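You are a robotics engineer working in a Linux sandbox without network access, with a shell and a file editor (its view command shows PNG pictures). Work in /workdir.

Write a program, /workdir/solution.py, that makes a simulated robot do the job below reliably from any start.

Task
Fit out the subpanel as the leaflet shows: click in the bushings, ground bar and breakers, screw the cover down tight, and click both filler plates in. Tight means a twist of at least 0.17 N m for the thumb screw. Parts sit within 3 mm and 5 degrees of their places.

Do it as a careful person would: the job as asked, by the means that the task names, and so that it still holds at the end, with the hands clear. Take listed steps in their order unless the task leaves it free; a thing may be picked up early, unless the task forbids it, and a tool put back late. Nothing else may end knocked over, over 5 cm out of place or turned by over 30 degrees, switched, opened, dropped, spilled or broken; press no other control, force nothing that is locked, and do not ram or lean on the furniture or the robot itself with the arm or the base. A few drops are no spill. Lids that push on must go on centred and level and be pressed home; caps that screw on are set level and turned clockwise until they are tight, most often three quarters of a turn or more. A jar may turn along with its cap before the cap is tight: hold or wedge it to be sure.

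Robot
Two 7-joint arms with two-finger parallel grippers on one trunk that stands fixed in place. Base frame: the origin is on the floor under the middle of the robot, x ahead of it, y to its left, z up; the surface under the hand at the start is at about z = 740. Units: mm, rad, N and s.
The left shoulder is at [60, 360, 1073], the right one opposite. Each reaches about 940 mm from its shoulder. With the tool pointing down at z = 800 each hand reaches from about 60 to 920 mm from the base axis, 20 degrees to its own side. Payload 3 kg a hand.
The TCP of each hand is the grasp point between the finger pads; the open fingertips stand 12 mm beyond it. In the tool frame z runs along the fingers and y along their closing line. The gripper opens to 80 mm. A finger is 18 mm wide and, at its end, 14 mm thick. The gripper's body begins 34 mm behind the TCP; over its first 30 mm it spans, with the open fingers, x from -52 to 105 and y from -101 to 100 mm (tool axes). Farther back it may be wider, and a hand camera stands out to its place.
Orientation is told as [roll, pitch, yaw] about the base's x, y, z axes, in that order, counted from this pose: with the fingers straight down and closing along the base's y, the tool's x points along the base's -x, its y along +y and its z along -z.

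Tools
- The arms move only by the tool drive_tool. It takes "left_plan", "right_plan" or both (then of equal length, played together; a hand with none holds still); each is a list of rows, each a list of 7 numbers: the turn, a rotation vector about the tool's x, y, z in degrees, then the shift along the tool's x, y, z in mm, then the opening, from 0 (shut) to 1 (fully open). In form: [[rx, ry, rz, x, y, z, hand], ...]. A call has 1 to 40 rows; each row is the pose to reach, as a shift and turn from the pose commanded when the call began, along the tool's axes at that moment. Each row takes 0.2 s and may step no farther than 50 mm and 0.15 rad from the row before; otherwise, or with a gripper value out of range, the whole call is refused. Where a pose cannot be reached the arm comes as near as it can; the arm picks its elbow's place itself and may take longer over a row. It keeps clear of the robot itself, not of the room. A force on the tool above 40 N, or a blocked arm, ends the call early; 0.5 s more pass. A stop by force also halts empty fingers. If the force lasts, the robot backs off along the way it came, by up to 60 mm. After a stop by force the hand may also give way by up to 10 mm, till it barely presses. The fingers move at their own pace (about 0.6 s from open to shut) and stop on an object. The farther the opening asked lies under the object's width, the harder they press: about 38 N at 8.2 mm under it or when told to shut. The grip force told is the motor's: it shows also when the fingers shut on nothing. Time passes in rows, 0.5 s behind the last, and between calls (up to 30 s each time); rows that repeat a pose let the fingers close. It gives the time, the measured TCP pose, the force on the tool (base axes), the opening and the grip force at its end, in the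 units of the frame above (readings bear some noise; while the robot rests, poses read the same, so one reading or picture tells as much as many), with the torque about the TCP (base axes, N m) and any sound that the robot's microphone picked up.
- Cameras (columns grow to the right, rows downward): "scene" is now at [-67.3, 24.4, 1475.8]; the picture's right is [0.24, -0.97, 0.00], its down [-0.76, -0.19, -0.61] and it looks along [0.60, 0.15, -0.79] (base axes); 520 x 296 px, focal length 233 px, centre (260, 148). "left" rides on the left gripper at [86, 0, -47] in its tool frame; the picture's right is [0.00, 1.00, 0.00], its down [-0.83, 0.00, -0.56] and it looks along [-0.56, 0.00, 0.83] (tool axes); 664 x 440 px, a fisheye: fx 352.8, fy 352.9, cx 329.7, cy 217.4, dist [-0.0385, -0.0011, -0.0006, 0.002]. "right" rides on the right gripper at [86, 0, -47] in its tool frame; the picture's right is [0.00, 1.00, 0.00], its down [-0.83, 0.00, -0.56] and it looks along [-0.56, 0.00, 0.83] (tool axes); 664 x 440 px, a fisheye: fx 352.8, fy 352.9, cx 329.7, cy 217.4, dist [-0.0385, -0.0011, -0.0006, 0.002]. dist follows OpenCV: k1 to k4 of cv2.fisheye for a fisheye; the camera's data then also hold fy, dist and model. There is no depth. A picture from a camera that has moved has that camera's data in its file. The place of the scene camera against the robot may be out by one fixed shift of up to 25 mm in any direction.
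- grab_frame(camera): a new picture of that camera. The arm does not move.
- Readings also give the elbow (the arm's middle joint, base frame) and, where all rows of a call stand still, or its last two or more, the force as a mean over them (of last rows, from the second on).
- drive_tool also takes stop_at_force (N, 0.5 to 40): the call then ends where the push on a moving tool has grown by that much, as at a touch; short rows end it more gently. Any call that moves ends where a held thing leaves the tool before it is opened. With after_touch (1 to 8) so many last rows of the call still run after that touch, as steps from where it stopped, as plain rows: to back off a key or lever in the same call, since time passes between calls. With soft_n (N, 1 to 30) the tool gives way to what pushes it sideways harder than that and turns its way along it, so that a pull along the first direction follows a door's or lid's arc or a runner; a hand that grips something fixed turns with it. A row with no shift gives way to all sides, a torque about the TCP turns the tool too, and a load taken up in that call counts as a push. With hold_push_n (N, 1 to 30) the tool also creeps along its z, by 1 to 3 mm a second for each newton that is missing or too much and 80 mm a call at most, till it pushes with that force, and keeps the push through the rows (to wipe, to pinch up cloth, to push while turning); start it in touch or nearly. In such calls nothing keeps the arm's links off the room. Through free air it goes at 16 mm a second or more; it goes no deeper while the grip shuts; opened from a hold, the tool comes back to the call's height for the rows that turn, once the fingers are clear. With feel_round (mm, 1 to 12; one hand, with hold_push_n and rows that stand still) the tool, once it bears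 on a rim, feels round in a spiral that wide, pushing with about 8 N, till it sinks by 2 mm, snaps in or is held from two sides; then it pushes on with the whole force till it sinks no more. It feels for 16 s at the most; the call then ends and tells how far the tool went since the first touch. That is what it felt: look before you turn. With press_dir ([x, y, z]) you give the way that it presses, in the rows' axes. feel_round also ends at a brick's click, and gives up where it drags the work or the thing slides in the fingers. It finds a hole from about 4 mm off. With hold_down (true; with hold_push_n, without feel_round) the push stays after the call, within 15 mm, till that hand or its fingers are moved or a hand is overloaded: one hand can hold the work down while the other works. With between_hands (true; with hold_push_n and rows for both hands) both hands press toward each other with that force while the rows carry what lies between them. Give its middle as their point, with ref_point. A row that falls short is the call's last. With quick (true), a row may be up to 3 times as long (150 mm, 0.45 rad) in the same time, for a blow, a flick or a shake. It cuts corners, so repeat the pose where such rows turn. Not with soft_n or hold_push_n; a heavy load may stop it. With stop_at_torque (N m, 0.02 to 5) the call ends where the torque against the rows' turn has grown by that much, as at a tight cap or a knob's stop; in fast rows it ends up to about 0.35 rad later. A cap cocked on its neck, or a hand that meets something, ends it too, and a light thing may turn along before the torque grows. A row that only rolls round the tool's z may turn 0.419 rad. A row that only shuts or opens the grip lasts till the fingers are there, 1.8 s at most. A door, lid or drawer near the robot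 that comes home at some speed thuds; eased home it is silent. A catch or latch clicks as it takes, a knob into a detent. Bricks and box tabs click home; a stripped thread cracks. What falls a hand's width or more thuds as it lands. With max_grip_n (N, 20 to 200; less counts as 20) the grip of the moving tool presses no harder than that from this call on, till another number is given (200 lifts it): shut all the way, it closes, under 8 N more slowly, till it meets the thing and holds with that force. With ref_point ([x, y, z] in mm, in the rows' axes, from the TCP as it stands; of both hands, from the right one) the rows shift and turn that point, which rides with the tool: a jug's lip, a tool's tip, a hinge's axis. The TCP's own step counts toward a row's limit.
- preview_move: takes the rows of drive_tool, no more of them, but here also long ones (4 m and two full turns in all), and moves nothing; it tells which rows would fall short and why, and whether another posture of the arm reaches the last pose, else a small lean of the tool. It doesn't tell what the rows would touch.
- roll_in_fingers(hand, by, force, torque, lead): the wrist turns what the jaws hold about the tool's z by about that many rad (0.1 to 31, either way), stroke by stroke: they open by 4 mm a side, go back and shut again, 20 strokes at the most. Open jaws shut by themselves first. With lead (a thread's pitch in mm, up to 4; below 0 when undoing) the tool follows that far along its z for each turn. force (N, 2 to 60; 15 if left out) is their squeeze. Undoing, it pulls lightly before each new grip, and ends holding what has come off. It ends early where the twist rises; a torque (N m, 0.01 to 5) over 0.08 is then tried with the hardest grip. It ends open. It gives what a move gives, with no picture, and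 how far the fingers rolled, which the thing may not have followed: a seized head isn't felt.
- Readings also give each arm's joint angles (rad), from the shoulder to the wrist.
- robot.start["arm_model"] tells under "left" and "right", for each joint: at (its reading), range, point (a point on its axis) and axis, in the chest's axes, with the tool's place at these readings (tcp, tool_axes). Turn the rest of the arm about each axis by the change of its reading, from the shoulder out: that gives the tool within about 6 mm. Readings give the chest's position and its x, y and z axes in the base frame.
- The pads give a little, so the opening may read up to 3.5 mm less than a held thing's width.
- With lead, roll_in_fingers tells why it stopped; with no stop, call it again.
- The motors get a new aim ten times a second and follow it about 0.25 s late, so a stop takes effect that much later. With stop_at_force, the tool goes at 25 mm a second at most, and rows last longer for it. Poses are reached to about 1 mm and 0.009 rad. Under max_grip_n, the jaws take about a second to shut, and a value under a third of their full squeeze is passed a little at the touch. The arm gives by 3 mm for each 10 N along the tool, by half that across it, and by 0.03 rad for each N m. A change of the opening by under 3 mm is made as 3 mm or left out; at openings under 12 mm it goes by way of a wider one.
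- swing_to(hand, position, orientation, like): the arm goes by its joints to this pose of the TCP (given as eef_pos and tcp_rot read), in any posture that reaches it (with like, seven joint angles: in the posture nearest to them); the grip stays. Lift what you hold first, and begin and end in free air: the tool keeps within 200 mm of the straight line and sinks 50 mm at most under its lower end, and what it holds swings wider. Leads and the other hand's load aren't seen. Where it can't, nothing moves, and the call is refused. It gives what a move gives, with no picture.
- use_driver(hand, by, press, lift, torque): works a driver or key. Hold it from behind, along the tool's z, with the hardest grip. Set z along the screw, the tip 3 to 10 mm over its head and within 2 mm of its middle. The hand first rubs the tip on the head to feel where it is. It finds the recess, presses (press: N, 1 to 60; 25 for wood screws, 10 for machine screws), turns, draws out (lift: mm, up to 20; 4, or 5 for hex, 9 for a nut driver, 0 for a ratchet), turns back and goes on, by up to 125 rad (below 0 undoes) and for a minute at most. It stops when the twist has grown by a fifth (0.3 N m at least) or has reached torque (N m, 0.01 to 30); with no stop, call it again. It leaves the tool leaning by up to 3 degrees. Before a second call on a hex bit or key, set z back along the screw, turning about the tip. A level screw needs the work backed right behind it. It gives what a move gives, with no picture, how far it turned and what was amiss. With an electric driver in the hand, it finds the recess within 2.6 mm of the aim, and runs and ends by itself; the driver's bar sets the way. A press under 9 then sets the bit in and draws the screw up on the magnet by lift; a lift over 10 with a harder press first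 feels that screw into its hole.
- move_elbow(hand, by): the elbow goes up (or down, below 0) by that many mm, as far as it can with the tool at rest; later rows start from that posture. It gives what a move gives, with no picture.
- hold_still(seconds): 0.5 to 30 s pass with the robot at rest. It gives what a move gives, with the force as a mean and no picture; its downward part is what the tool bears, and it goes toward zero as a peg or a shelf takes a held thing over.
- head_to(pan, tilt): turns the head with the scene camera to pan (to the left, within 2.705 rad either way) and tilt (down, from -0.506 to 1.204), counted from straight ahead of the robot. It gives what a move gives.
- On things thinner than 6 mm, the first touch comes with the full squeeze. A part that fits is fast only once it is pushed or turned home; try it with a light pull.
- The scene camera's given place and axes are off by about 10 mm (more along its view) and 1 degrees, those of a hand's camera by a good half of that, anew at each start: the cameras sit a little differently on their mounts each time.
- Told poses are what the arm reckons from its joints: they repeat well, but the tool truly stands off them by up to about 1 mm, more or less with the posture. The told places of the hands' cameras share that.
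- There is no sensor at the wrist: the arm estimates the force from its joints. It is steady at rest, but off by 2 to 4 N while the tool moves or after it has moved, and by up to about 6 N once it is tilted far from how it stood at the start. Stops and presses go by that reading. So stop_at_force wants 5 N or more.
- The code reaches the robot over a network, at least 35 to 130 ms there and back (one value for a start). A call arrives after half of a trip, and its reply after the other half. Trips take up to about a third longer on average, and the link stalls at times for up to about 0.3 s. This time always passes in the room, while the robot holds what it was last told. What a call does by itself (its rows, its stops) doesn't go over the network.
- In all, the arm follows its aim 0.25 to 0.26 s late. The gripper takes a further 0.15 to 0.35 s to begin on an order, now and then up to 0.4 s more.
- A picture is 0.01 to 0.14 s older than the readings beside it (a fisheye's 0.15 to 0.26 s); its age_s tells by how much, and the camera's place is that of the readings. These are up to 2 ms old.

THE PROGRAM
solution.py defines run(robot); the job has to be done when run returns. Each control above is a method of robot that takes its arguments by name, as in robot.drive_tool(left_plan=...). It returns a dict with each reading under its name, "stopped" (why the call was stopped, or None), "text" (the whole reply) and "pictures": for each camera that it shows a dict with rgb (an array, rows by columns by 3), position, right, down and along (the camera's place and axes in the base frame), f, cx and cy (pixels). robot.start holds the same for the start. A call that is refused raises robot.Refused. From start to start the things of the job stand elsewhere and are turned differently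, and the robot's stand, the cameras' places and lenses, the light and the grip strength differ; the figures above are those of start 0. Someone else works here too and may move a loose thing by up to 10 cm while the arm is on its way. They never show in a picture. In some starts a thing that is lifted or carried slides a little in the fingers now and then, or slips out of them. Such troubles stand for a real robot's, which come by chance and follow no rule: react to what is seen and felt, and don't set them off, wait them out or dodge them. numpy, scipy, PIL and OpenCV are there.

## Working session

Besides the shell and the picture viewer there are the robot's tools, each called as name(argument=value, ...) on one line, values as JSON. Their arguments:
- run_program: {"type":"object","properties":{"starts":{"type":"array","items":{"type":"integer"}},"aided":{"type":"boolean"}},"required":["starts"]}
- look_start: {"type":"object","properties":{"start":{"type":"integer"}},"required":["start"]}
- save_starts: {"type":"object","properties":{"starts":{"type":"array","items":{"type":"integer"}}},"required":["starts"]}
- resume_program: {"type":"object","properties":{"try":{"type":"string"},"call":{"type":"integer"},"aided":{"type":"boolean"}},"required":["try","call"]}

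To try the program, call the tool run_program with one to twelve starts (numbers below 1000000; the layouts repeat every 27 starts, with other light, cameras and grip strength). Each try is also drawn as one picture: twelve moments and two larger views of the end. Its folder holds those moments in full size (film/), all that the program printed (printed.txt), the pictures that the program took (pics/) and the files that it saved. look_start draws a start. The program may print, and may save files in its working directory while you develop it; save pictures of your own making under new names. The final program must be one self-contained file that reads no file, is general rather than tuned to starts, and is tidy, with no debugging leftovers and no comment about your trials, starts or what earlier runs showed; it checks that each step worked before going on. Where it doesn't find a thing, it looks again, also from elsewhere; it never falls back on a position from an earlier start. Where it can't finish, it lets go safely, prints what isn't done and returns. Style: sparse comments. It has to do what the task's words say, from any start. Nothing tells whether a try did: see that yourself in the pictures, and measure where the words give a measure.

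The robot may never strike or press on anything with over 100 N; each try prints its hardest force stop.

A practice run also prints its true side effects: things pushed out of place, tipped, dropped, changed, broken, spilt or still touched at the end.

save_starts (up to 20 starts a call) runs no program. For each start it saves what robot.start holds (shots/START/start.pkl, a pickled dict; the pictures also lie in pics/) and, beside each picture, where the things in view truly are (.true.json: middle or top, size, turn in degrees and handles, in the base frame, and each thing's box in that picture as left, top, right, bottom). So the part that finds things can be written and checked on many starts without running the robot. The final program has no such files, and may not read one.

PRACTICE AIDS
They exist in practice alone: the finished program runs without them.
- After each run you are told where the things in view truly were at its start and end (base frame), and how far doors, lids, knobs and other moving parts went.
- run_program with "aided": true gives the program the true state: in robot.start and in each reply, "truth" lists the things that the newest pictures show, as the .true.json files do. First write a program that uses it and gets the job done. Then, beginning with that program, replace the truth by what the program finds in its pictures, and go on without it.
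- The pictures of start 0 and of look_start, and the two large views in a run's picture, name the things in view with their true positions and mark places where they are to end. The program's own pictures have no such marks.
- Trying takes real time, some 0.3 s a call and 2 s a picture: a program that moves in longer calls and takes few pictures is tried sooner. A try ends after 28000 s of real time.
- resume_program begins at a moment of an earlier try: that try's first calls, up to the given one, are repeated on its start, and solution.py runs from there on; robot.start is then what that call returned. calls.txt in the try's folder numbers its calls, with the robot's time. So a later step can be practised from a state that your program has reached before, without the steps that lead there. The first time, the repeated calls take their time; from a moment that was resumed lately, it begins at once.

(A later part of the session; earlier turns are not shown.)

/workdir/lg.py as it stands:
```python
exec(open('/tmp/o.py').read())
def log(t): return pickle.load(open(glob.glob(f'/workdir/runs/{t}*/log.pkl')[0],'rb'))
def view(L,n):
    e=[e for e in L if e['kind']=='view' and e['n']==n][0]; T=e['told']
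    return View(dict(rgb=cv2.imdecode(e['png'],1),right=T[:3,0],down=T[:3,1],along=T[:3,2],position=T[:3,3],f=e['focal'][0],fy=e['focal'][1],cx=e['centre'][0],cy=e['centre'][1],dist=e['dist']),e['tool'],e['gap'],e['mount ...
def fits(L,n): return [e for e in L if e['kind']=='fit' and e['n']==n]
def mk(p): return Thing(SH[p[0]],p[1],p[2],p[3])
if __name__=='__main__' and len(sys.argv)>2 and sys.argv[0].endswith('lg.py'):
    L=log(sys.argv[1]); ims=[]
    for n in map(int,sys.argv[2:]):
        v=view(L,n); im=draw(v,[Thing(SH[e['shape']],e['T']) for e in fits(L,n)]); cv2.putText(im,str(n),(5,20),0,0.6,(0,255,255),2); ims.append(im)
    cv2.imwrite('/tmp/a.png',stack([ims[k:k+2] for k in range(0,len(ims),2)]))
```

```bash
cd /workdir && cat src/g_job.py; cat hooks.py build.py
```

```text
# ---------------------------------------------------------------- the job

def view_pose(x, y, height, heading, slant):
    """The tool pose that has the hand's camera at this place, looking that far off the vertical."""
    return (shift(x, y, TABLE_Z + height) @ turn(Z, heading * DEG) @ turn(Y, (34.2 - slant) * DEG) @ pose(DOWN)
            @ shift(-CAMERA[:3, 3]))


CALIBRATION = ([(370 - 86 * np.cos(a * DEG), 100 - 86 * np.sin(a * DEG), 167, a, 34.2) for a in (-90, 0, 90, 180)]
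               + [(370 + 50 * np.cos(a * DEG), 100 + 50 * np.sin(a * DEG), 240, a, 0) for a in (135, 45, -45, -135)])
OVERVIEW = {
    "left": [(570, 100, 330, -90, 5), (780, 80, 410, 180, 5), (820, 300, 410, 180, 0), (800, 520, 400, 180, 10),
             (600, 330, 330, 90, 10), (600, 620, 330, -90, 10), (330, 560, 330, 0, 20), (330, 320, 330, 0, 25)],
    "right": [(330, -80, 330, 30, 20), (570, -100, 330, 90, 10), (790, -90, 410, 180, 5), (850, -280, 410, 180, -5),
              (830, -500, 400, 180, 10), (600, -330, 330, -90, 5), (600, -580, 330, 90, 20), (330, -320, 330, 0, 25),
              (330, -560, 330, 20, 20)],
}
IN_THE_PADS = [1, 3, 5]     # a held thing can only turn about the closing line and slide along the pads


# How each part goes in: the height over its seat at which it is still free, the height under which it has
# entered, the places to try in the box's frame, and how far to feel round from each.
Entry = collections.namedtuple("Entry", "free entered offsets spiral")
ENTRIES = {
    BUSHING: Entry(12, 3.8, [(0, 0), (0, -2)], 4),
    BAR: Entry(15, 6.5, [(0, 0), (1.4, 0), (-1.4, 0), (0, -1.5), (2.8, -0.7), (-2.8, -0.7), (1.4, -1.5), (-1.4, -1.5)], 0),
    NARROW: Entry(18, 3.0, [(1.2, 0), (2.5, 0)], 3),
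    WIDE: Entry(18, 3.0, [(0.8, 0), (2.5, 0)], 3),
    COVER: Entry(18, 2.0, [(-0.5, 0), (-1, 1), (-1, -1)], 3),
    SCREW: Entry(15, 4.0, [(0, 0), (1, 1)], 4),
    FILLER: Entry(12, 3.0, [(0, 0), (1, 0)], 3),
}
# Where shut or nearly shut fingertips press each part home.
TOPS = {
    BUSHING: (shift(0, 0, 23) @ turn(Z, np.pi / 2), 0),
    BAR: (shift(0, 2, 16) @ turn(Z, np.pi / 2), 0),
    NARROW: (shift(0, 0, 53), 15),
    WIDE: (shift(0, 0, 53), 15),
    FILLER: (shift(0, 0, 21.5), 0),
}
PATIENCE = 40       # steps in which one more part has to be fitted; a step with trouble counts thrice


class Job:
    def __init__(self, robot):
        self.robot, self.scene, self.groups = robot, Scene(), seats()
        self.arms = [Arm(robot, side) for side in ("left", "right")]
        self.attempt = None     # the stop that is being tried
        self.banned = []        # sides and tool poses that have led to trouble
        self.unsure = []        # places to look at again
        self.searches = 0

    def other(self, arm):
        return next(a for a in self.arms if a is not arm)

    def planner(self):
        return Planner(self.scene, self.arms, next((a.thing for a in self.arms if a.thing), None), banned=self.banned)

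    # ------------------------------------------------------------ getting about

    def swing(self, arm, T, q):
        """Takes an arm to a pose and posture; where a swing is refused, it goes a part of the way straight."""
        def tool_at(posture):
            return arm.kinematics.forward(posture[None])[0][0]

        for _ in range(7):
            way = self.planner().way(arm, q)
            if way is None:
                break
            try:
                for via in way:
                    arm.swing(T if via is way[-1] else tool_at(via), via)
            except self.robot.Refused:
                part = tool_at(arm.q + (via - arm.q) * min(1, 0.4 / np.abs(via - arm.q).max()))
                if not arm.go(part, 25) or apart(arm.T, part)[0] > 25:
                    break
            if np.all(np.array(apart(arm.T, T)) < (12, 0.1)):
                return
        raise Trouble(f"the {arm.side} arm finds no clear way")

    def park(self, arm):
        T = shift(300, 680 * arm.sign, 1080) @ pose(DOWN)
        if apart(arm.T, T)[0] > 30:
            self.swing(arm, T, arm.kinematics.solve(T)[0][0])

    def travel(self, arm, T, q):
        if np.any(np.array(apart(arm.T, T)) > (3, 0.03)):
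            self.park(self.other(arm))
            self.swing(arm, T, q)

    def approach(self, stop):
        self.attempt = stop
        self.travel(stop.arm, stop.before, stop.q)

    def clear_off(self, arm):
        """Lifts a hand, with whatever it holds, well over the work."""
        height = np.clip(TABLE_Z + 170 - arm.T[2, 3], 0, HOVER)
        if height > 5 and self.draw_back(arm, min(25, height) * Z):
            arm.rise(height - min(25, height), 25)

    def draw_back(self, arm, way):
        """Takes the hand off the work, edging toward the box's middle if it catches there."""
        goal, inward = shift(way) @ arm.T, unit((self.scene.box.middle - arm.T[:3, 3]) * (1, 1, 0))
        for k in range(4):
            if arm.go(shift(2 * k * inward) @ goal, 6, stop_at_force=12 + 4 * k):
                return True
            arm.go(shift(2 * inward - Z) @ arm.T)
        return False

    # ------------------------------------------------------------ looking

    def pictures_from(self, arm, places):
        views = []
        for T, q in places:
            try:
                self.travel(arm, T, q)
            except Trouble:
                continue
            views.append(arm.look())
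        return views

    def survey(self):
        """Pictures of the whole table; the first round also shows how the cameras sit."""
        views = []
        for arm in self.arms:
            fresh = not arm.mount.any()
            poses = np.array([view_pose(*place) for place in CALIBRATION * fresh + OVERVIEW[arm.side]])
            postures, found = arm.kinematics.solve(poses)
            mine = self.pictures_from(arm, zip(poses[found], postures[found]))
            if fresh:
                arm.calibrate(mine)
            views += mine
        if not self.scene.box and not self.scene.find_large(views):
            raise Trouble("the box or its cover is not to be seen")
        self.scene.find_parts(views)
        for place in self.scene.doubtful(views)[:6]:
            if self.scene.lacking():
                self.look_round(place)

    def views_round(self, target):
        planner, views = Planner(self.scene, self.arms), []
        start = 2.4 * self.searches
        for arm in sorted(self.arms, key=lambda a: -a.sign * (target[1] - 20)):
            for radius, height in ((100, 270), (200, 330)):
                for a in start + np.arange(5) * 0.4 * np.pi:
                    eye = target + (radius * np.cos(a), radius * np.sin(a), height)
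                    found = len(views) < 5 and planner.viewpoint(arm, eye, target)
                    views += self.pictures_from(arm, [found] if found else [])
            if len(views) >= 3:
                break
        return views

    def look_round(self, place):
        """Looks at a place from several sides and brings the scene up to date there."""
        views = self.views_round(np.r_[place[:2], TABLE_Z])
        if views:
            self.scene.find_parts(views, place)
        self.note("look", None, None, self.scene.lacking(), shift(place))

    def search(self):
        self.searches += 1
        self.survey()

    def note(self, *_):
        pass

    # ------------------------------------------------------------ handling

    def grip(self, thing, stop, goal):
        arm = stop.arm
        error = inv(arm.T) @ goal
        arm.set_fingers(0)
        if not arm.holds(stop.width):
            self.note("miss", None, None, arm.gap, error)
            arm.set_fingers(stop.opening)
            raise Trouble(f"the {arm.side} hand did not get hold of the {thing.name}")
        slid = np.zeros(6)
        slid[IN_THE_PADS] = np.r_[rotvec(error), error[:3, 3]][IN_THE_PADS]
        arm.thing, arm.hold, arm.width = thing, twist(slid) @ stop.hold, stop.width

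    def release(self, arm, opening):
        arm.thing.T = arm.T @ arm.hold
        arm.thing = None
        arm.set_fingers(opening)

    def go_down_to(self, thing, stop):
        """Brings the fingers down beside a thing, by a last look from over it. Returns the tool's pose, or
        None if the look calls for a new plan."""
        arm, planned, name = stop.arm, thing.T, thing.name
        self.approach(stop)
        arm.opening = stop.opening
        arm.go(stop.before)
        seen = self.scene.confirm(thing, [arm.look()])
        if seen is False:
            raise Trouble(f"the {name} is not where it was")
        self.note("pick", thing, thing.T, thing.share, inv(planned) @ thing.T)
        upright_and_round = thing.shape.round and abs(planned[2, 2]) > 0.9 and thing.T[2, 2] * planned[2, 2] > 0
        goal = (shift((thing.T - planned)[:3, 3]) if upright_and_round else thing.T @ inv(planned)) @ stop.T
        if thing.name != name or np.any(np.array(apart(goal, stop.T)) > (3.5, 0.08)):
            return None
        arm.go(raised(goal, 85), 25)
        if not arm.lower(goal):
            self.note("met", None, None, arm.force, inv(goal) @ arm.T)
            raise Trouble(f"the {arm.side} hand met something on its way to the {name}")
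        return goal

    def pick(self, thing, stop):
        goal = self.go_down_to(thing, stop)
        if goal is None:
            return False
        self.grip(thing, stop, goal)
        self.scene.loose.remove(thing)
        stop.arm.rise(15, 5)
        stop.arm.rise(HOVER - 15, 25)
        if stop.arm.stopped:
            raise Trouble(f"the {thing.name} caught on something")
        return True

    def push(self, thing, stop):
        arm, way = stop.arm, (stop.end - stop.T)[:3, 3]
        if self.go_down_to(thing, stop) is None:
            return
        self.unsure.append(thing.middle + way)
        self.scene.loose.remove(thing)
        arm.go(shift(way) @ arm.T, 5, stop_at_force=10)
        self.note("pushed", None, None, arm.stopped, inv(stop.end) @ arm.T)
        arm.go(shift(-4 * unit(way)) @ arm.T)
        self.clear_off(arm)

    def put_down(self, stop):
        arm, thing = stop.arm, stop.arm.thing
        self.approach(stop)
        if arm.T[2, 3] > stop.T[2, 3] + 85:
            arm.go(raised(stop.T, 85), 25)
        if arm.T[2, 3] > stop.T[2, 3] + 14 and not arm.lower(raised(stop.T, 14)):
            if arm.T[2, 3] > stop.T[2, 3] + 30 or not arm.stopped:
                raise Trouble(f"the {thing.name} met something on its way down")
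        else:
            arm.rise(-16, 1.5, stop_at_force=5)
        self.note("down", None, None, arm.T[2, 3] - stop.T[2, 3], inv(stop.T) @ arm.T)
        self.release(arm, stop.opening)
        thing.T = thing.shape.settled(stop.T @ stop.hold, TABLE_Z)
        self.scene.loose.append(thing)
        if arm.T[2, 3] > stop.T[2, 3] + 5:
            self.unsure.append(thing.middle)
        arm.rise(30, 8)
        arm.rise(HOVER - 30)

    def pass_over(self, give, take):
        giver, taker, thing = give.arm, take.arm, give.arm.thing
        self.attempt = give
        self.travel(giver, give.T, give.q)
        giver.settle(give.T)
        self.swing(taker, take.before, take.q)
        taker.opening = take.opening
        goal = giver.T @ giver.hold @ inv(take.hold)
        try:
            taker.settle(goal @ shift(0, 0, -45))
            if not taker.lower(goal):
                raise Trouble("the hands met in passing")
            self.grip(thing, take, goal)
        except Trouble:
            taker.go(take.before, 15)
            self.park(taker)
            raise
        self.release(giver, give.opening)
        giver.step(shift(0, 0, -25), 8)
        giver.step(shift(0, 0, -75))
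        self.park(giver)
        taker.step(shift(0, 0, -30), 10)

    # ------------------------------------------------------------ fitting

    def enter(self, arm, goal):
        """Feels the held part into its seat. Those that are gripped deep enough are clicked in at once."""
        shape, axes = arm.thing.shape, self.scene.box.T[:3, :2]
        entry = ENTRIES[shape]
        beside = shift(axes @ (3 if shape in (NARROW, WIDE) else 0, 0)) @ goal
        arm.settle(raised(beside, 80))
        if not arm.lower(raised(beside, entry.free + 4)) and arm.T[2, 3] - goal[2, 3] > entry.free + 12:
            return False
        for offset in entry.offsets:
            arm.settle(shift(*(axes @ offset)[:2], max(entry.free, arm.T[2, 3] - goal[2, 3] - 2)) @ goal)
            arm.feel(arm.T[2, 3] - goal[2, 3] + 4)
            self.note("feel", arm.thing, None, arm.T[2, 3] - goal[2, 3], shift((arm.T - goal)[:3, 3] @ self.scene.box.T[:3, :3]))
            for _ in range(2 * bool(entry.spiral)):
                if arm.T[2, 3] - goal[2, 3] > entry.entered and not arm.clicked:
                    arm.feel_round(entry.spiral)
                    self.note("round", arm.thing, None, arm.T[2, 3] - goal[2, 3], shift((arm.T - goal)[:3, 3] @ self.scene.box.T[:3, :3]))
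            height = arm.T[2, 3] - goal[2, 3]
            if shape in (NARROW, WIDE, FILLER):
                if height < 13 and self.press(arm) and arm.T[2, 3] - goal[2, 3] < 10:
                    return True
            elif height < entry.entered:
                return True
            arm.go(raised(arm.T, max(goal[2, 3] + entry.free - arm.T[2, 3], 0) + 5), 5)
        return False

    def press(self, arm):
        """Pushes down till something clicks, harder if need be. Returns whether it did."""
        for force in (30, 38):
            arm.rise(-force / 2.2 - 3, 1.5, stop_at_force=force)
            self.note("press", None, None, arm.clicked, arm.T)
            if arm.clicked:
                break
        return arm.clicked

    def install(self, stop):
        arm, thing, seat = stop.arm, stop.arm.thing, stop.seat
        self.approach(stop)
        arm.clicked = False
        if not self.enter(arm, stop.T):
            raise Trouble(f"the {thing.name} does not go into {seat.place}")
        arm.rise(1.5)
        self.release(arm, stop.width + (3.5 if seat.shape is BUSHING else 6))
        felt = (thing.T - self.scene.box.T @ seat.home)[:3, 3] * (1, 1, 0) * (seat.shape is SCREW)
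        thing.T = shift(felt) @ self.scene.box.T @ seat.home
        seat.thing, seat.done = thing, arm.clicked and seat.shape in (NARROW, WIDE, FILLER, BUSHING)
        self.scene.fitted.append(thing)
        self.draw_back(arm, -30 * arm.T[:3, 2] if seat.shape is BAR else 30 * Z)
        if seat.done or seat.shape in (BAR, SCREW):
            self.clear_off(arm)

    def touch(self, T, gap=0):
        """Lets the fingertips down on a place, closing along its y. Returns the arm and the height it feels."""
        stop = self.planner().above(np.array([T @ from_above(0, flip=flip) for flip in (0, 1)]))
        if not stop:
            raise Trouble("no hand reaches a part to press it")
        arm = stop.arm
        if np.abs(stop.q - arm.q).max() > 0.7 or np.linalg.norm((arm.T - stop.T)[:2, 3]) > 25:
            for each in self.arms:
                self.clear_off(each)
            self.approach(stop)
        arm.go(raised(stop.T, 50), 25)
        arm.set_fingers(gap)
        arm.clicked = False
        if arm.lower(raised(stop.T, 12)):
            arm.feel(18)
        self.note("touch", None, None, arm.T[2, 3] - stop.T[2, 3], arm.T)
        return arm, arm.T[2, 3] - stop.T[2, 3]

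    def press_home(self, seat):
        """Presses on a part in its seat. Returns whether it clicked, or else lies as low as it should."""
        place, gap = TOPS[seat.shape]
        arm, height = self.touch(seat.thing.T @ place, gap)
        top = arm.T[2, 3] - height
        home = -2.5 < height < 9 and (self.press(arm) or abs(arm.T[2, 3] - top) < 1) and arm.T[2, 3] - top < 2.5
        self.draw_back(arm, 25 * Z)
        self.clear_off(arm)
        return home

    def lies_flat(self, seat):
        for x, y in ((-120, -75), (-120, 75), (120, 75), (120, -75)):
            arm, height = self.touch(seat.thing.T @ shift(x, y, 10))
            self.clear_off(arm)
            if abs(height) > 3:
                return False
        return True

    def screw_down(self, seat):
        """Turns a screw that stands in its hole till it is tight. Returns whether it is."""
        stop = self.planner().above(seat.thing.T @ SCREW.alike @ from_above(27), rolling=True)
        if not stop:
            raise Trouble(f"no hand reaches the screw in {seat.place}")
        arm = stop.arm
        self.approach(stop)
        arm.opening = 38
        arm.go(raised(stop.T, 40), 25)
        arm.settle(raised(stop.T, 15))
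        if not arm.lower(stop.T):
            raise Trouble("the fingers met the screw")
        for _ in range(3):
            arm.read(self.robot.roll_in_fingers(hand=arm.side, by=20, torque=0.22, lead=1.0))
            self.note("roll", None, None, arm.text[:300], arm.T)
            if arm.stopped:
                break
        arm.set_fingers(0)
        arm.send([turn(Z, 0.03 * k) for k in range(1, 21)], stop_at_torque=0.35)
        tight = arm.holds(24) and bool(arm.stopped)
        self.note("twist", None, None, arm.text[:900], arm.T)
        arm.set_fingers(38)
        self.clear_off(arm)
        return tight

    def finish(self, seat):
        """Makes a part fast that has been set into its seat; one that won't is loose again."""
        seat.done = {SCREW: self.screw_down, COVER: self.lies_flat}.get(seat.shape, self.press_home)(seat)
        if not seat.done:
            thing, seat.thing = seat.thing, None
            self.scene.fitted.remove(thing)
            self.unsure.append(thing.middle)
            raise Trouble(f"the {seat.name} is not fast in {seat.place}")

    def press_again(self):
        """Something has come out of its catch: presses the parts in reach, the latest first, till it is back."""
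        filled = [seat for group in self.groups for seat in group if seat.done]
        covered = any(seat.shape is COVER for seat in filled)
        pops = sum(arm.pops for arm in self.arms)
        for seat in sorted(filled, key=lambda s: -self.scene.fitted.index(s.thing)):
            if pops > 0 and seat.shape in TOPS and not (covered and seat.shape in (BUSHING, BAR)):
                self.finish(seat)
                pops -= any(arm.clicked for arm in self.arms)
        for arm in self.arms:
            arm.pops = 0

    # ------------------------------------------------------------ the order of work

    def advance(self, group):
        """Takes one part a step on its way into one of a group's free seats."""
        for banned, margin in ((self.banned, 1.0), (self.banned, 0.4), ([], 1.0), ([], 0.4)):
            choice = choose(self.scene, self.arms, group, banned, margin)
            if choice:
                self.banned = banned
                break
        else:
            self.unsure += [t.middle for t in self.scene.loose if t.name == group[0].name][:1]
            raise Trouble(f"no hand can get at a {group[0].name}")
        thing, stop, hindered = choice
        arm = stop.arm
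        self.unsure.append(thing.middle)
        picked = self.pick(thing, stop) if stop.end is None else self.push(thing, stop)
        self.unsure.pop(0)
        if not picked:
            return
        planner = self.planner()
        if hindered:
            stop = planner.to_table(arm, arm.hold, arm.width, away=hindered.middle)
        else:
            stop = planner.onward(arm, arm.hold, arm.width, group)
        if isinstance(stop, tuple):
            self.pass_over(*stop)
            arm = self.other(arm)
            stop = planner.onward(arm, arm.hold, arm.width, group, passed=True)
        if not stop:
            raise Trouble(f"there is nowhere to take the {thing.name}")
        (self.install if stop.seat else self.put_down)(stop)

    def mend(self):
        """Empties the hands and looks again wherever things may have moved."""
        for arm in self.arms:
            if arm.thing:
                stop = self.planner().nearest_place(arm)
                if not stop or stop.before is not arm.T:
                    self.clear_off(arm)
                stop = stop or self.planner().to_table(arm, arm.hold, arm.width)
                if not stop:
                    raise Trouble(f"there is nowhere to set the {arm.thing.name} down")
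                self.put_down(stop)
                self.scene.loose.pop()
                self.unsure.append(stop.T[:3, 3])
        while self.unsure:
            for arm in self.arms:
                self.clear_off(arm)
            place = self.unsure[-1]
            self.unsure = [p for p in self.unsure if np.linalg.norm((p - place)[:2]) > 70]
            self.look_round(place)

    def step(self):
        """Does the next thing that the job needs. Returns False when there is nothing left to do."""
        self.attempt = None
        self.mend()
        group = next(([s for s in group if not s.done] for group in self.groups if not all(s.done for s in group)), [])
        started = [seat for seat in group if seat.thing]
        if not self.scene.box:
            self.survey()
        elif started:
            self.finish(started[0])
        elif any(arm.pops for arm in self.arms):
            self.press_again()
        elif not group:
            return False
        elif group[0].name in self.scene.lacking() and (self.searches < 2 or all(t.name != group[0].name for t in self.scene.loose)):
            self.search()
        else:
            self.advance(group)
        return True

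    def run(self):
        best, patience = 0, PATIENCE
        while patience > 0:
            try:
                if not self.step():
                    break
                patience -= 1
            except Lost as lost:
                print(lost)
                lost.arm.take_stock()
                self.unsure.append(lost.arm.T[:3, 3])
                patience -= 1
            except Trouble as trouble:
                print(trouble)
                if self.attempt:
                    self.banned = self.banned[-9:] + [(self.attempt.arm.side, self.attempt.T)]
                patience -= 3
            if sum(seat.done for group in self.groups for seat in group) > best:
                best, patience, self.searches, self.banned = best + 1, PATIENCE, 0, []
        self.withdraw()
        for seat in itertools.chain(*self.groups):
            if not seat.done:
                print(f"not done: {seat.name} in {seat.place}")

    def withdraw(self):
        """Lets go of everything and takes the hands clear."""
        self.unsure = []
        for arm in self.arms * 2:
            try:
                if arm.thing:
                    self.mend()
                self.clear_off(arm)
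                self.park(arm)
            except Lost:
                arm.thing = None
            except Trouble as trouble:
                print(trouble)


def run(robot):
    Job(robot).run()


# ---- development hooks
import pickle, time, traceback, zlib, base64, os
np.set_printoptions(precision=1, suppress=True, linewidth=170)
QUIET = False; LOG = []; STATE = {'calls': 0, 'pics': 0, 'truth': [], 'time': 0}
class Proxy:
    def __init__(self, robot): self._r = robot; self.start = robot.start; self.Refused = robot.Refused
    def __getattr__(self, name):
        def call(**k):
            STATE['calls'] += 1
            try: r = getattr(self._r, name)(**k)
            except self._r.Refused as e:
                STATE['calls'] -= 1; QUIET or print('   refused', name, str(e)[:60], k.get('hand'), np.array(k.get('position', [])), np.array(k.get('like', []))); raise
            STATE['time'] = r.get('time', STATE['time']); STATE['text'] = r['text']
            if name == 'grab_frame': STATE['truth'] = r.get('truth') or []
            for l in r['text'].splitlines():
                if 'heard' in l or 'out of reach' in l or 'stopped' in l and 'as much as was asked' not in l: print(f'      [{STATE["calls"]}] {name}', l.split('; the commanded')[0][:150], np.array(r[k['hand'] + '_eef_pos']) if 'hand' in k else '')
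            return r
        return call
_look = Arm.look
def look(self):
    v = _look(self); STATE['pics'] += 1; STATE['view'] = v
    LOG.append(dict(kind='view', n=STATE['pics'], call=STATE['calls'], side=self.side, told=v.told.copy(), tool=v.tool, gap=v.gap, mount=self.mount, focal=v.focal, centre=v.centre, dist=v.dist, png=cv2.imencode('.png', v.rgb)[1]))
    return v
Arm.look = look
def pack(t): return (t.shape.name, t.T.copy(), t.colour, t.share)
def note(self, tag, thing, T, value, E):
    txt = f'   [{STATE["calls"]}|{STATE["pics"]}] {tag} {value if not isinstance(value, float) else round(value, 2)} '
    txt += f'{E[:3, 3]} {rotvec(E) / DEG}' if tag not in ('press', 'touch', 'roll', 'twist') else f'{apply(inv(self.scene.box.T), E[:3, 3])}'
    if T is not None:
        LOG.append(dict(kind='fit', tag=tag, n=STATE['pics'], shape=thing.shape.name, T=T, before=thing.T.copy(), E=E, things=[pack(t) for t in self.scene.things if t is not thing]))
        if STATE['truth'] and tag != 'box':
            m = apply(T, thing.shape.middle); u = min(STATE['truth'], key=lambda u: np.linalg.norm(u['centre'] - m)); txt += f' truth-est {u["centre"] - m} tilt {u["tilt"]}'
    print(txt[:230] if tag not in ('roll', 'twist') else txt)
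Job.note = note
def dump(job):
    sc = job.scene; names = [[s.place + s.name for s in g if not s.done] for g in job.groups]
    return dict(box=pack(sc.box), loose=[pack(t) for t in sc.loose], fitted=[pack(t) for t in sc.fitted], fixed=sc.fixed.heights.astype(np.float16), open=np.packbits(sc.open), groups=names,
                arms=[(a.mount, a.offset, a.opening) for a in job.arms], calls=STATE['calls'])
def restore(job, d):
    SH = {s.name: s for s in PARTS + [BOX, COVER]}; mk = lambda p: Thing(SH[p[0]], p[1], p[2], p[3]); sc = job.scene
    sc.box, sc.loose, sc.fitted = mk(d['box']), [mk(p) for p in d['loose']], [mk(p) for p in d['fitted']]
    sc.fixed = Relief(TABLE, d['fixed']); sc.open = np.unpackbits(d['open'])[:sc.open.size].reshape(TABLE.shape) > 0
    keep = sum(d['groups'], []); job.groups = [g for g in ([s for s in g if s.place + s.name in keep] for g in job.groups) if g]
    for a, (m, o, g) in zip(job.arms, d['arms']): a.mount, a.offset, a.opening = m, o, g
    STATE['calls'] = d['calls']
class Done(BaseException): pass
_advance = Job.advance
def advance(self, group):
    LOG.append(dict(kind='state', **dump(self)))
    STATE['steps'] = STATE.get('steps', 0) + 1
    if STATE['steps'] > STEPS or group[0].shape.name == UNTIL: raise Done
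    print(f'== call {STATE["calls"]} t={STATE["time"]:.0f} wall={time.time() - STATE["t0"]:.0f}', group[0].name)
    _advance(self, group)
Job.advance = advance
def wrap(name):
    f = getattr(Job, name)
    def g(self, *a, **k):
        st = [s for s in a if isinstance(s, Stop)][-1]
        print(f'  {name}', a[0].name if name in ('pick', 'push') else '', st.arm.side, st.T[:3, 3].round(), 'tilt', int(np.arccos(np.clip(-st.T[2, 2], -1, 1)) / DEG), 'w', st.width, st.seat.place if st.seat else '' if st.end is None else (st.opening, (st.end - st.T)[:3, 3]))
        return f(self, *a, **k)
    setattr(Job, name, g)
for n in ('pick', 'push', 'put_down', 'pass_over', 'install'): wrap(n)
def make_job(robot):
    STATE['t0'] = time.time(); d = None
    if RESUME and robot.start['time'] > 1:
        res = pickle.loads(zlib.decompress(base64.b64decode(RESUME))); d = res[min(res, key=lambda t: abs(t - robot.start['time']))]
        robot.start.setdefault('arm_model', d['arm_model'])
    job = Job(Proxy(robot))
    if d: restore(job, d)
    if SKIP: job.groups = [g for g in job.groups if g[0].shape.name not in SKIP]
    return job
def main(job): job.run()
def run(robot):
    job = make_job(robot)
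    try: main(job)
    except Done: pass
    except Exception: traceback.print_exc(file=__import__('sys').stdout)
    print('END call', STATE['calls'], 't', STATE['time'], 'wall', round(time.time() - STATE['t0']))
    pickle.dump(LOG, open('log.pkl', 'wb'))

_print = print
def print(*a, **k):
    import io
    b = io.StringIO(); _print(*a, file=b); line = b.getvalue(); open('full.txt', 'a').write(line)
    if not line.startswith(('  ', '==')) or line.startswith('  File'): _print(f'{STATE["calls"]}', line, end='')
"""build.py [steps=N] [until=shape] [skip=a,b] [resume=try:call] | final"""
import sys,glob,pickle,zlib,base64
src=''.join(open(f).read() for f in sorted(glob.glob('/workdir/src/*.py')))
o=dict(a.split('=') for a in sys.argv[1:] if '=' in a)
if 'final' not in sys.argv:
    res=None
    if 'resume' in o:
        res={}
        for r in o['resume'].split(','):
            t,c=r.split(':'); dr=glob.glob(f'/workdir/runs/{t}*')[0]; d=[e for e in pickle.load(open(dr+'/log.pkl','rb')) if e['kind']=='state' and e['calls']==int(c)][0]
            d['arm_model']=pickle.load(open(f"/workdir/shots/{int(dr.split('start')[1].split('_')[0])%27}/start.pkl",'rb'))['arm_model']
            res[[float(l.split()[1]) for l in open(dr+'/calls.txt') if l.split()[0]==c][0]]=d
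        res=base64.b64encode(zlib.compress(pickle.dumps(res))).decode()
    src+=open('/workdir/hooks.py').read()+f"\nSTEPS={o.get('steps',999)}; UNTIL={o.get('until')!r}; SKIP={o.get('skip','').split(',')!r}; RESUME={res!r}\n"
open('/workdir/solution.py','w').write(src); compile(src,'s','exec'); print(len(src.splitlines()),'lines')
```

```bash
cd /workdir && cat /tmp/t.py; cat /tmp/d.py; ls runs | tail -8; ls exps; cat ex.sh
```

```text
exec(open('/tmp/p.py').read().split("if __name__")[0]); exec(open('/workdir/lg.py').read().split('\n',1)[1].split('if __name__')[0])
def state(t,k=-1):
    L=log(t); d=[e for e in L if e['kind']=='state'][k]; s=int(t.split('start')[1])
    r=Fake(); r.start=pickle.load(open(f'shots/{s%27}/start.pkl','rb')); arms=[Arm(r,'left'),Arm(r,'right')]
    sc=Scene(); sc.box,sc.loose,sc.fitted=mk(d['box']),[mk(p) for p in d['loose']],[mk(p) for p in d['fitted']]
    sc.fixed=Relief(TABLE,d['fixed']); sc.open=np.unpackbits(d['open'])[:sc.open.size].reshape(TABLE.shape)>0
    keep=sum(d['groups'],[]); groups=[g for g in ([s for s in g if s.place+s.name in keep] for g in seats()) if g]
    return sc,arms,groups,L
exec(open('/workdir/dev.py').read())
import collections
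COL={'fifty':'orange','thirty':'green','twenty':'red','ground':'yellow','fifteen':'blue'}
for s in map(int,sys.argv[1:]):
    vs,tr=loaded(glob.glob(f'runs/01[6-9]_start{s}/survey.pkl')[0]); A=vs['left']+vs['right']
    t0=time.time(); sc=Scene(); assert sc.find_large(A); big=[sc.box,sc.loose[0]]; t1=time.time(); sc.find_parts(A); ps=sc.loose[1:]; c=collections.Counter(t.shape.name for t in ps)
    if [c[S.name] for S in PARTS]!=[2,6,1,4,4,2]: print(s,round(t1-t0),round(time.time()-t1),[round(float(b.share),2) for b in big],[c[S.name] for S in PARTS],'fil',[(restno(t),round(float(t.share),2)) for t in ps if t.shape is FILLER],'scr',[restno(t) for t in ps if t.shape is SCREW],'bar',[(restno(t),round(float(t.share),2)) for t in ps if t.shape is BAR],''.join(sorted((t.colour or '?')[0] for t in ps if t.shape in(NARROW,WIDE))))
    for t in ps+big[1:]:
        m=min(tr,key=lambda u:np.linalg.norm(u['centre']-t.middle)); d=t.middle-m['centre']; hit=np.linalg.norm(d)<15
        bad=''
        if hit and t.shape in(NARROW,WIDE):
            if COL.get(m['name'].split()[0])!=t.colour: bad+=' COLOUR'
            ax=t.T[:3,0] if restno(t)==0 else t.T[:3,1]; dy=(np.arctan2(ax[1],ax[0])/DEG-m['yaw']+180)%360-180
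            if '-v' in os.environ.get('V',''): bad+=f' yaw {dy:.0f} tilt {m["tilt"]}'
        if hit and (np.linalg.norm(d)>3.5 or shape_of(m['name']) is not t.shape and t.shape is not FILLER) or t.share<0.5 or bad or np.abs(t.T[2,:3]).max()<0.9999: print('  ',s,t.name,restno(t),t.middle.round(),t.T[2,:3],round(t.share,2),(m['name'][:12],d) if hit else '',bad)
    for m in tr:
        if min(np.linalg.norm(m['centre']-t.middle) for t in ps+big)>10: print('   MISSED',m['name'],m['centre'])
    pickle.dump([(t.shape.name,t.colour,t.T) for t in ps+big if t.share>0.45],open(f'/tmp/det{s}.pkl','wb'))
    if sc.lacking(): print('   lacking',sc.lacking(),np.round(sc.doubtful(A))[:,:2].tolist())
    if abs(rotvec(sc.box.T)[2]/DEG+90)>0.3: print('   BOX',rotvec(sc.box.T)/DEG)
    pickle.dump((sc.fixed.heights,sc.open),open(f'/tmp/fix{s}.pkl','wb'))
027_start61
027_start64
027_start67
027_start70
028_start100
028_start83
028_start90
028_start93
cover.py
swing.py
tol.py
#!/bin/bash
# ex.sh name [build options]
n=$1; shift; python /workdir/build.py "$@" && cat /workdir/exps/$n.py >> /workdir/solution.py && python -c "compile(open('/workdir/solution.py').read(),'s','exec')"
```

```bash
cd /workdir && for s in 83 90 93 100; do echo "#### $s"; grep -v -E '^  File|^    [a-z~^]|^ *~' runs/028_start$s/full.txt | cut -c1-150 | head -60; done
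```

```text
#### 83
   refused swing_to it found no way there; nothing moved right [303.  167.  892.8] [ 1.4  0.5 -0.1  1.9 -0.5  1.2 -0.8]
   refused swing_to it found no way there; nothing moved right [303.  167.  892.8] [ 1.4  0.5 -0.1  1.9 -0.5  1.2 -0.8]
   refused swing_to it found no way there; nothing moved right [303.  167.  892.8] [ 1.4  0.5 -0.1  1.9 -0.5  1.2 -0.8]
   refused swing_to it found no way there; nothing moved right [303.  167.  892.8] [ 1.4  0.5 -0.1  1.9 -0.5  1.2 -0.8]
      [62] drive_tool right hand out of reach, approached as far as the arm can: row 2 (row 2: the arm would meet the other arm; short by 10.0 mm and 
   refused swing_to it found no way there; nothing moved right [303.  167.  892.8] [ 1.4  0.5 -0.1  1.9 -0.5  1.2 -0.8]
      [63] drive_tool right hand out of reach, approached as far as the arm can: row 1 (row 1: the arm would meet the other arm; short by 5.0 mm and 0
   refused swing_to it found no way there; nothing moved right [303.  167.  892.8] [ 1.4  0.5 -0.1  1.9 -0.5  1.2 -0.8]
      [64] drive_tool right hand out of reach, approached as far as the arm can: row 1 (row 1: the arm would meet the other arm; short by 5.0 mm and 0
   refused swing_to it found no way there; nothing moved right [303.  167.  892.8] [ 1.4  0.5 -0.1  1.9 -0.5  1.2 -0.8]
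      [65] drive_tool right hand out of reach, approached as far as the arm can: row 1 (row 1: the arm would meet the other arm; short by 5.0 mm and 0
== call 102 t=151 wall=225 bushing
  pick bushing right [ 799. -413.  770.] tilt 0 w 27.4 
   [106|31] pick 1.0 [0.2 0.2 0. ] [0.  0.  0.2]
  install  right [661. -61. 775.] tilt 0 w 27.4 hole 4
   [121|31] feel 0.6 [-0.5  0.5  0.6] [0. 0. 0.]
   [129|31] touch 0.8 [89.8 71.8 40.3]
      [130] drive_tool heard: snap 
   [130|31] press True [89.8 71.9 39.3]
== call 133 t=230 wall=275 bushing
  pick bushing right [ 805. -492.  770.] tilt 0 w 27.4 
   [137|32] pick 0.97 [0.5 0.2 0. ] [0.  0.  0.2]
  install  right [661. 119. 775.] tilt 0 w 27.4 hole 1
   [151|32] feel 0.3 [-0.5 -0.3  0.3] [0. 0. 0.]
   [159|32] touch 0.7 [-90.9  71.8  40.2]
      [160] drive_tool heard: snap 
   [160|32] press True [-90.8  71.9  39.2]
== call 163 t=282 wall=319 bushing
  pick bushing right [ 742. -481.  770.] tilt 0 w 27.4 
   [167|33] pick 1.0 [0.5 0.2 0. ] [0.  0.  0.4]
   [170|33] miss 0.0 [ 0.2  0.4 -0.5] [-0.3  0.1 -0. ]
the right hand did not get hold of the bushing
   [188|38] look [] [ 741.7 -480.6  751.5] [0. 0. 0.]
== call 188 t=316 wall=348 bushing
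END call 188 t 315.7 wall 348
#### 90
   refused swing_to it found no way there; nothing moved right [303.  167.  892.8] [ 1.4  0.5 -0.1  1.9 -0.5  1.2 -0.8]
   refused swing_to it found no way there; nothing moved right [303.  167.  892.8] [ 1.4  0.5 -0.1  1.9 -0.5  1.2 -0.8]
   refused swing_to it found no way there; nothing moved right [303.  167.  892.8] [ 1.4  0.5 -0.1  1.9 -0.5  1.2 -0.8]
   refused swing_to it found no way there; nothing moved right [303.  167.  892.8] [ 1.4  0.5 -0.1  1.9 -0.5  1.2 -0.8]
      [62] drive_tool right hand out of reach, approached as far as the arm can: row 1 (row 1: the arm would meet the other arm; short by 3.0 mm and 0
   refused swing_to it found no way there; nothing moved right [303.  167.  892.8] [ 1.4  0.5 -0.1  1.9 -0.5  1.2 -0.8]
      [63] drive_tool right hand out of reach, approached as far as the arm can: row 1 (row 1: the arm would meet the other arm; short by 6.0 mm and 0
   refused swing_to it found no way there; nothing moved right [303.  167.  892.8] [ 1.4  0.5 -0.1  1.9 -0.5  1.2 -0.8]
      [64] drive_tool right hand out of reach, approached as far as the arm can: row 1 (row 1: the arm would meet the other arm; short by 6.0 mm and 0
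   refused swing_to it found no way there; nothing moved right [303.  167.  892.8] [ 1.4  0.5 -0.1  1.9 -0.5  1.2 -0.8]
      [65] drive_tool right hand out of reach, approached as far as the arm can: row 1 (row 1: the arm would meet the other arm; short by 6.0 mm and 0
== call 102 t=157 wall=222 bushing
  pick bushing right [ 709. -454.  770.] tilt 0 w 27.4 
   [106|31] pick 0.94 [0. 0. 0.] [ 0.   0.  -1.1]
  install  right [ 661. -110.  775.] tilt 0 w 27.4 hole 4
   [121|31] feel 0.5 [-0.1  0.2  0.5] [0. 0. 0.]
   [129|31] touch 1.7 [89.9 72.1 41.2]
      [130] drive_tool heard: snap 
   [130|31] press True [90.1 73.  40. ]
== call 133 t=235 wall=274 bushing
  pick bushing right [ 741. -135.  770.] tilt 0 w 27.4 
   [137|32] pick 0.78 [0.2 0.6 0. ] [ 0.   0.  -0.4]
  install  right [661. -50. 774.] tilt 0 w 27.4 hole 3
   [151|32] feel 1.0 [-0.4  0.5  1. ] [0. 0. 0.]
   [159|32] touch 1.8 [30.6 71.1 41.3]
      [160] drive_tool heard: snap 
   [160|32] press True [29.9 70.9 40.3]
== call 163 t=280 wall=314 bushing
  pick bushing right [ 471. -420.  770.] tilt 0 w 27.4 
   [167|33] pick 0.92 [0.1 0.5 0. ] [ 0.  0. -1.]
  install  right [661.  10. 774.] tilt 0 w 27.4 hole 2
      [173] swing_to heard: thud [ 471.3 -420.2  894.3]
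      [173] swing_to stopped (right hand): the held thing left the tool [ 471.3 -420.2  894.3]
the bushing slipped out of the right hand
   [191|38] look [] [ 471.2 -420.2  894.3] [0. 0. 0.]
== call 191 t=316 wall=346 bushing
  pick bushing right [ 800. -201.  770.] tilt 0 w 27.4 
   [195|39] pick 0.58 [0.  0.4 0. ] [ 0.   0.  -0.6]
  install  right [661.  10. 774.] tilt 0 w 27.4 hole 2
      [202] swing_to heard: thud [ 805.6 -150.2  926.6]
      [202] swing_to stopped (right hand): the held thing left the tool [ 805.6 -150.2  926.6]
the bushing slipped out of the right hand
   [219|44] look [] [ 805.5 -150.1  926.5] [0. 0. 0.]
== call 219 t=357 wall=383 bushing
  pick bushing right [ 807. -149.  770.] tilt 0 w 27.4 
   [223|45] pick 0.78 [0.3 0.2 0. ] [ 0.  0. -1.]
  install  right [660.  10. 774.] tilt 0 w 27.4 hole 2
   [238|45] feel 0.7 [0.1 0.5 0.7] [0. 0. 0.]
   [246|45] touch 1.8 [-30.6  72.1  41.3]
      [247] drive_tool heard: snap 
   [247|45] press True [-30.4  72.2  40.4]
== call 250 t=408 wall=430 bushing
  pick bushing right [ 479. -396.  758.] tilt 45 w 27.4 
   [254|46] pick 0.93 [ 0.2  0.  -0.6] [ 0.  -0.2 -0. ]
  pass_over  left [509.  88. 974.] tilt 67 w 27.4 
  put_down  left [370.  10. 764.] tilt 0 w 27.4 
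   [283|46] down 2.4 [ 0.3 -0.7 -2.4] [-0.1 -0.1  0.3]
== call 286 t=466 wall=485 bushing
  pick bushing right [370.  10. 770.] tilt 0 w 27.4 
   [293|47] pick 0.92 [-0.6 -0.7  0. ] [ 0.  -0.  -0.5]
#### 93
   refused swing_to it found no way there; nothing moved right [303.  167.  892.8] [ 1.4  0.5 -0.1  1.9 -0.5  1.2 -0.8]
   refused swing_to it found no way there; nothing moved right [303.  167.  892.8] [ 1.4  0.5 -0.1  1.9 -0.5  1.2 -0.8]
   refused swing_to it found no way there; nothing moved right [303.  167.  892.8] [ 1.4  0.5 -0.1  1.9 -0.5  1.2 -0.8]
   refused swing_to it found no way there; nothing moved right [303.  167.  892.8] [ 1.4  0.5 -0.1  1.9 -0.5  1.2 -0.8]
      [62] drive_tool right hand out of reach, approached as far as the arm can: row 1 (row 1: the arm would meet the other arm; short by 3.0 mm and 0
   refused swing_to it found no way there; nothing moved right [303.  167.  892.8] [ 1.4  0.5 -0.1  1.9 -0.5  1.2 -0.8]
      [63] drive_tool right hand out of reach, approached as far as the arm can: row 1 (row 1: the arm would meet the other arm; short by 5.0 mm and 0
   refused swing_to it found no way there; nothing moved right [303.  167.  892.8] [ 1.4  0.5 -0.1  1.9 -0.5  1.2 -0.8]
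      [64] drive_tool right hand out of reach, approached as far as the arm can: row 1 (row 1: the arm would meet the other arm; short by 5.0 mm and 0
   refused swing_to it found no way there; nothing moved right [303.  167.  892.8] [ 1.4  0.5 -0.1  1.9 -0.5  1.2 -0.8]
      [65] drive_tool right hand out of reach, approached as far as the arm can: row 1 (row 1: the arm would meet the other arm; short by 5.0 mm and 0
   [117|35] look [] [401.1 -52.9 773. ] [0. 0. 0.]
== call 117 t=202 wall=267 bushing
  pick bushing right [ 682. -264.  770.] tilt 0 w 27.4 
   [121|36] pick 0.86 [0.3 0.  0. ] [0.  0.  0.1]
  install  right [661. -60. 774.] tilt 0 w 27.4 hole 4
      [127] swing_to heard: thud [ 736.3 -232.1  906. ]
      [127] swing_to stopped (right hand): the held thing left the tool [ 736.3 -232.1  906. ]
the bushing slipped out of the right hand
   [143|41] look [] [ 736.1 -232.3  905.8] [0. 0. 0.]
== call 143 t=240 wall=300 bushing
  pick bushing right [ 734. -233.  770.] tilt 0 w 27.4 
   [147|42] pick 0.97 [-0.4  0.   0. ] [ 0.   0.  -0.1]
  install  right [661. 120. 774.] tilt 0 w 27.4 hole 1
   [163|42] feel 0.6 [-0.3  0.5  0.6] [0. 0. 0.]
   [171|42] touch 1.2 [-90.4  70.8  40.7]
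      [172] drive_tool heard: snap 
   [172|42] press True [-90.7  71.6  39.5]
== call 175 t=292 wall=343 bushing
  pick bushing right [ 521. -270.  770.] tilt 0 w 27.4 
   [179|43] pick 1.0 [ 0.2 -0.4  0. ] [ 0.   0.  -0.1]
  install  right [662.  60. 774.] tilt 0 w 27.4 hole 2
   [194|43] feel 1.0 [0.2 0.4 1. ] [0. 0. 0.]
   [202|43] touch 1.2 [-30.4  71.8  40.7]
      [203] drive_tool heard: snap 
   [203|43] press True [-30.6  71.9  39.4]
== call 206 t=345 wall=387 bushing
  pick bushing right [814. -91. 770.] tilt 0 w 27.4 
   [210|44] pick 0.89 [-0.1  0.4  0. ] [ 0.   0.  -0.1]
  install  right [661.  -0. 774.] tilt 0 w 27.4 hole 3
   [226|44] feel -0.2 [ 0.3  0.3 -0.2] [0. 0. 0.]
   [234|44] touch 1.0 [30.  72.  40.5]
      [235] drive_tool heard: snap 
   [235|44] press True [30.2 72.4 39.6]
== call 238 t=394 wall=429 bushing
  pick bushing right [ 525. -188.  770.] tilt 0 w 27.4 
   [242|45] pick 0.83 [ 0.8 -0.4  0. ] [0.  0.  0.9]
  install  right [661. -60. 774.] tilt 0 w 27.4 hole 4
   [258|45] feel 0.7 [0.  0.4 0.7] [0. 0. 0.]
   [266|45] touch 1.1 [89.5 71.6 40.6]
      [267] drive_tool heard: snap 
   [267|45] press True [89.3 72.6 39.3]
== call 270 t=446 wall=471 ground bar
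  push ground bar left [715. 113. 767.] tilt 19 w 0.0 (np.int64(80), array([  4.4, -55.8,   0. ]))
   [277|46] pick 0.6 [0.8 0.  0.6] [ 0. -0. -0.]
   [279|46] met [-0.2  3.8  7.7] [-0.9  1.5 -3.7] [ 0.1 -0.1 -0.2]
the left hand met something on its way to the ground bar
   [299|51] look [] [717.4   8.9 745. ] [0. 0. 0.]
== call 299 t=504 wall=518 ground bar
END call 299 t 504.2 wall 518
#### 100
   refused swing_to it found no way there; nothing moved right [303.  167.  892.8] [ 1.4  0.5 -0.1  1.9 -0.5  1.2 -0.8]
   refused swing_to it found no way there; nothing moved right [303.  167.  892.8] [ 1.4  0.5 -0.1  1.9 -0.5  1.2 -0.8]
   refused swing_to it found no way there; nothing moved right [303.  167.  892.8] [ 1.4  0.5 -0.1  1.9 -0.5  1.2 -0.8]
   refused swing_to it found no way there; nothing moved right [303.  167.  892.8] [ 1.4  0.5 -0.1  1.9 -0.5  1.2 -0.8]
      [62] drive_tool right hand out of reach, approached as far as the arm can: row 1 (row 1: the arm would meet the other arm; short by 4.0 mm and 0
   refused swing_to it found no way there; nothing moved right [303.  167.  892.8] [ 1.4  0.5 -0.1  1.9 -0.5  1.2 -0.8]
      [63] drive_tool right hand out of reach, approached as far as the arm can: row 1 (row 1: the arm would meet the other arm; short by 5.0 mm and 0
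   refused swing_to it found no way there; nothing moved right [303.  167.  892.8] [ 1.4  0.5 -0.1  1.9 -0.5  1.2 -0.8]
      [64] drive_tool right hand out of reach, approached as far as the arm can: row 1 (row 1: the arm would meet the other arm; short by 5.0 mm and 0
   refused swing_to it found no way there; nothing moved right [303.  167.  892.8] [ 1.4  0.5 -0.1  1.9 -0.5  1.2 -0.8]
      [65] drive_tool right hand out of reach, approached as far as the arm can: row 1 (row 1: the arm would meet the other arm; short by 5.0 mm and 0
   [117|35] look ['bushing'] [ 818.5 -292.6  751.5] [0. 0. 0.]
   [134|40] look ['bushing'] [218.5 446.8 746.8] [0. 0. 0.]
   [151|45] look ['bushing'] [ 820.7 -293.5  740. ] [0. 0. 0.]
   [222|67] look ['bushing'] [ 818.8 -292.8  751.5] [0. 0. 0.]
   [237|72] look ['bushing'] [ 820.6 -293.4  740. ] [0. 0. 0.]
   [308|94] look ['bushing'] [ 818.7 -293.5  751.5] [0. 0. 0.]
   [323|99] look ['bushing'] [ 820.9 -293.5  740. ] [0. 0. 0.]
== call 323 t=538 wall=550 bushing
  pick bushing right [ 713. -432.  770.] tilt 0 w 27.4 
   [327|100] pick 0.58 [ 0.8 -0.7  0. ] [ 0.   0.  -0.1]
  install  right [711. -60. 775.] tilt 0 w 27.4 hole 4
   [340|100] feel 1.0 [0.4 0.7 1. ] [0. 0. 0.]
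   [348|100] touch 1.5 [89.8 71.7 41. ]
      [349] drive_tool heard: snap 
   [349|100] press True [89.7 71.6 39.7]
   [423|122] look ['bushing'] [ 819.  -293.9  751.5] [0. 0. 0.]
   [440|127] look ['bushing'] [219.3 446.8 746.8] [0. 0. 0.]
   [457|132] look ['bushing'] [ 820.6 -293.3  740. ] [0. 0. 0.]
   [528|154] look ['bushing'] [ 818.7 -293.1  751.5] [0. 0. 0.]
   [543|159] look ['bushing'] [ 820.7 -293.3  740. ] [0. 0. 0.]
== call 543 t=894 wall=832 bushing
  pick bushing right [ 819. -294.  770.] tilt 0 w 27.4 
the bushing is not where it was
   [564|165] look ['bushing'] [ 819.  -293.7  751.5] [0. 0. 0.]
== call 564 t=925 wall=853 bushing
END call 564 t 924.6 wall 853
```

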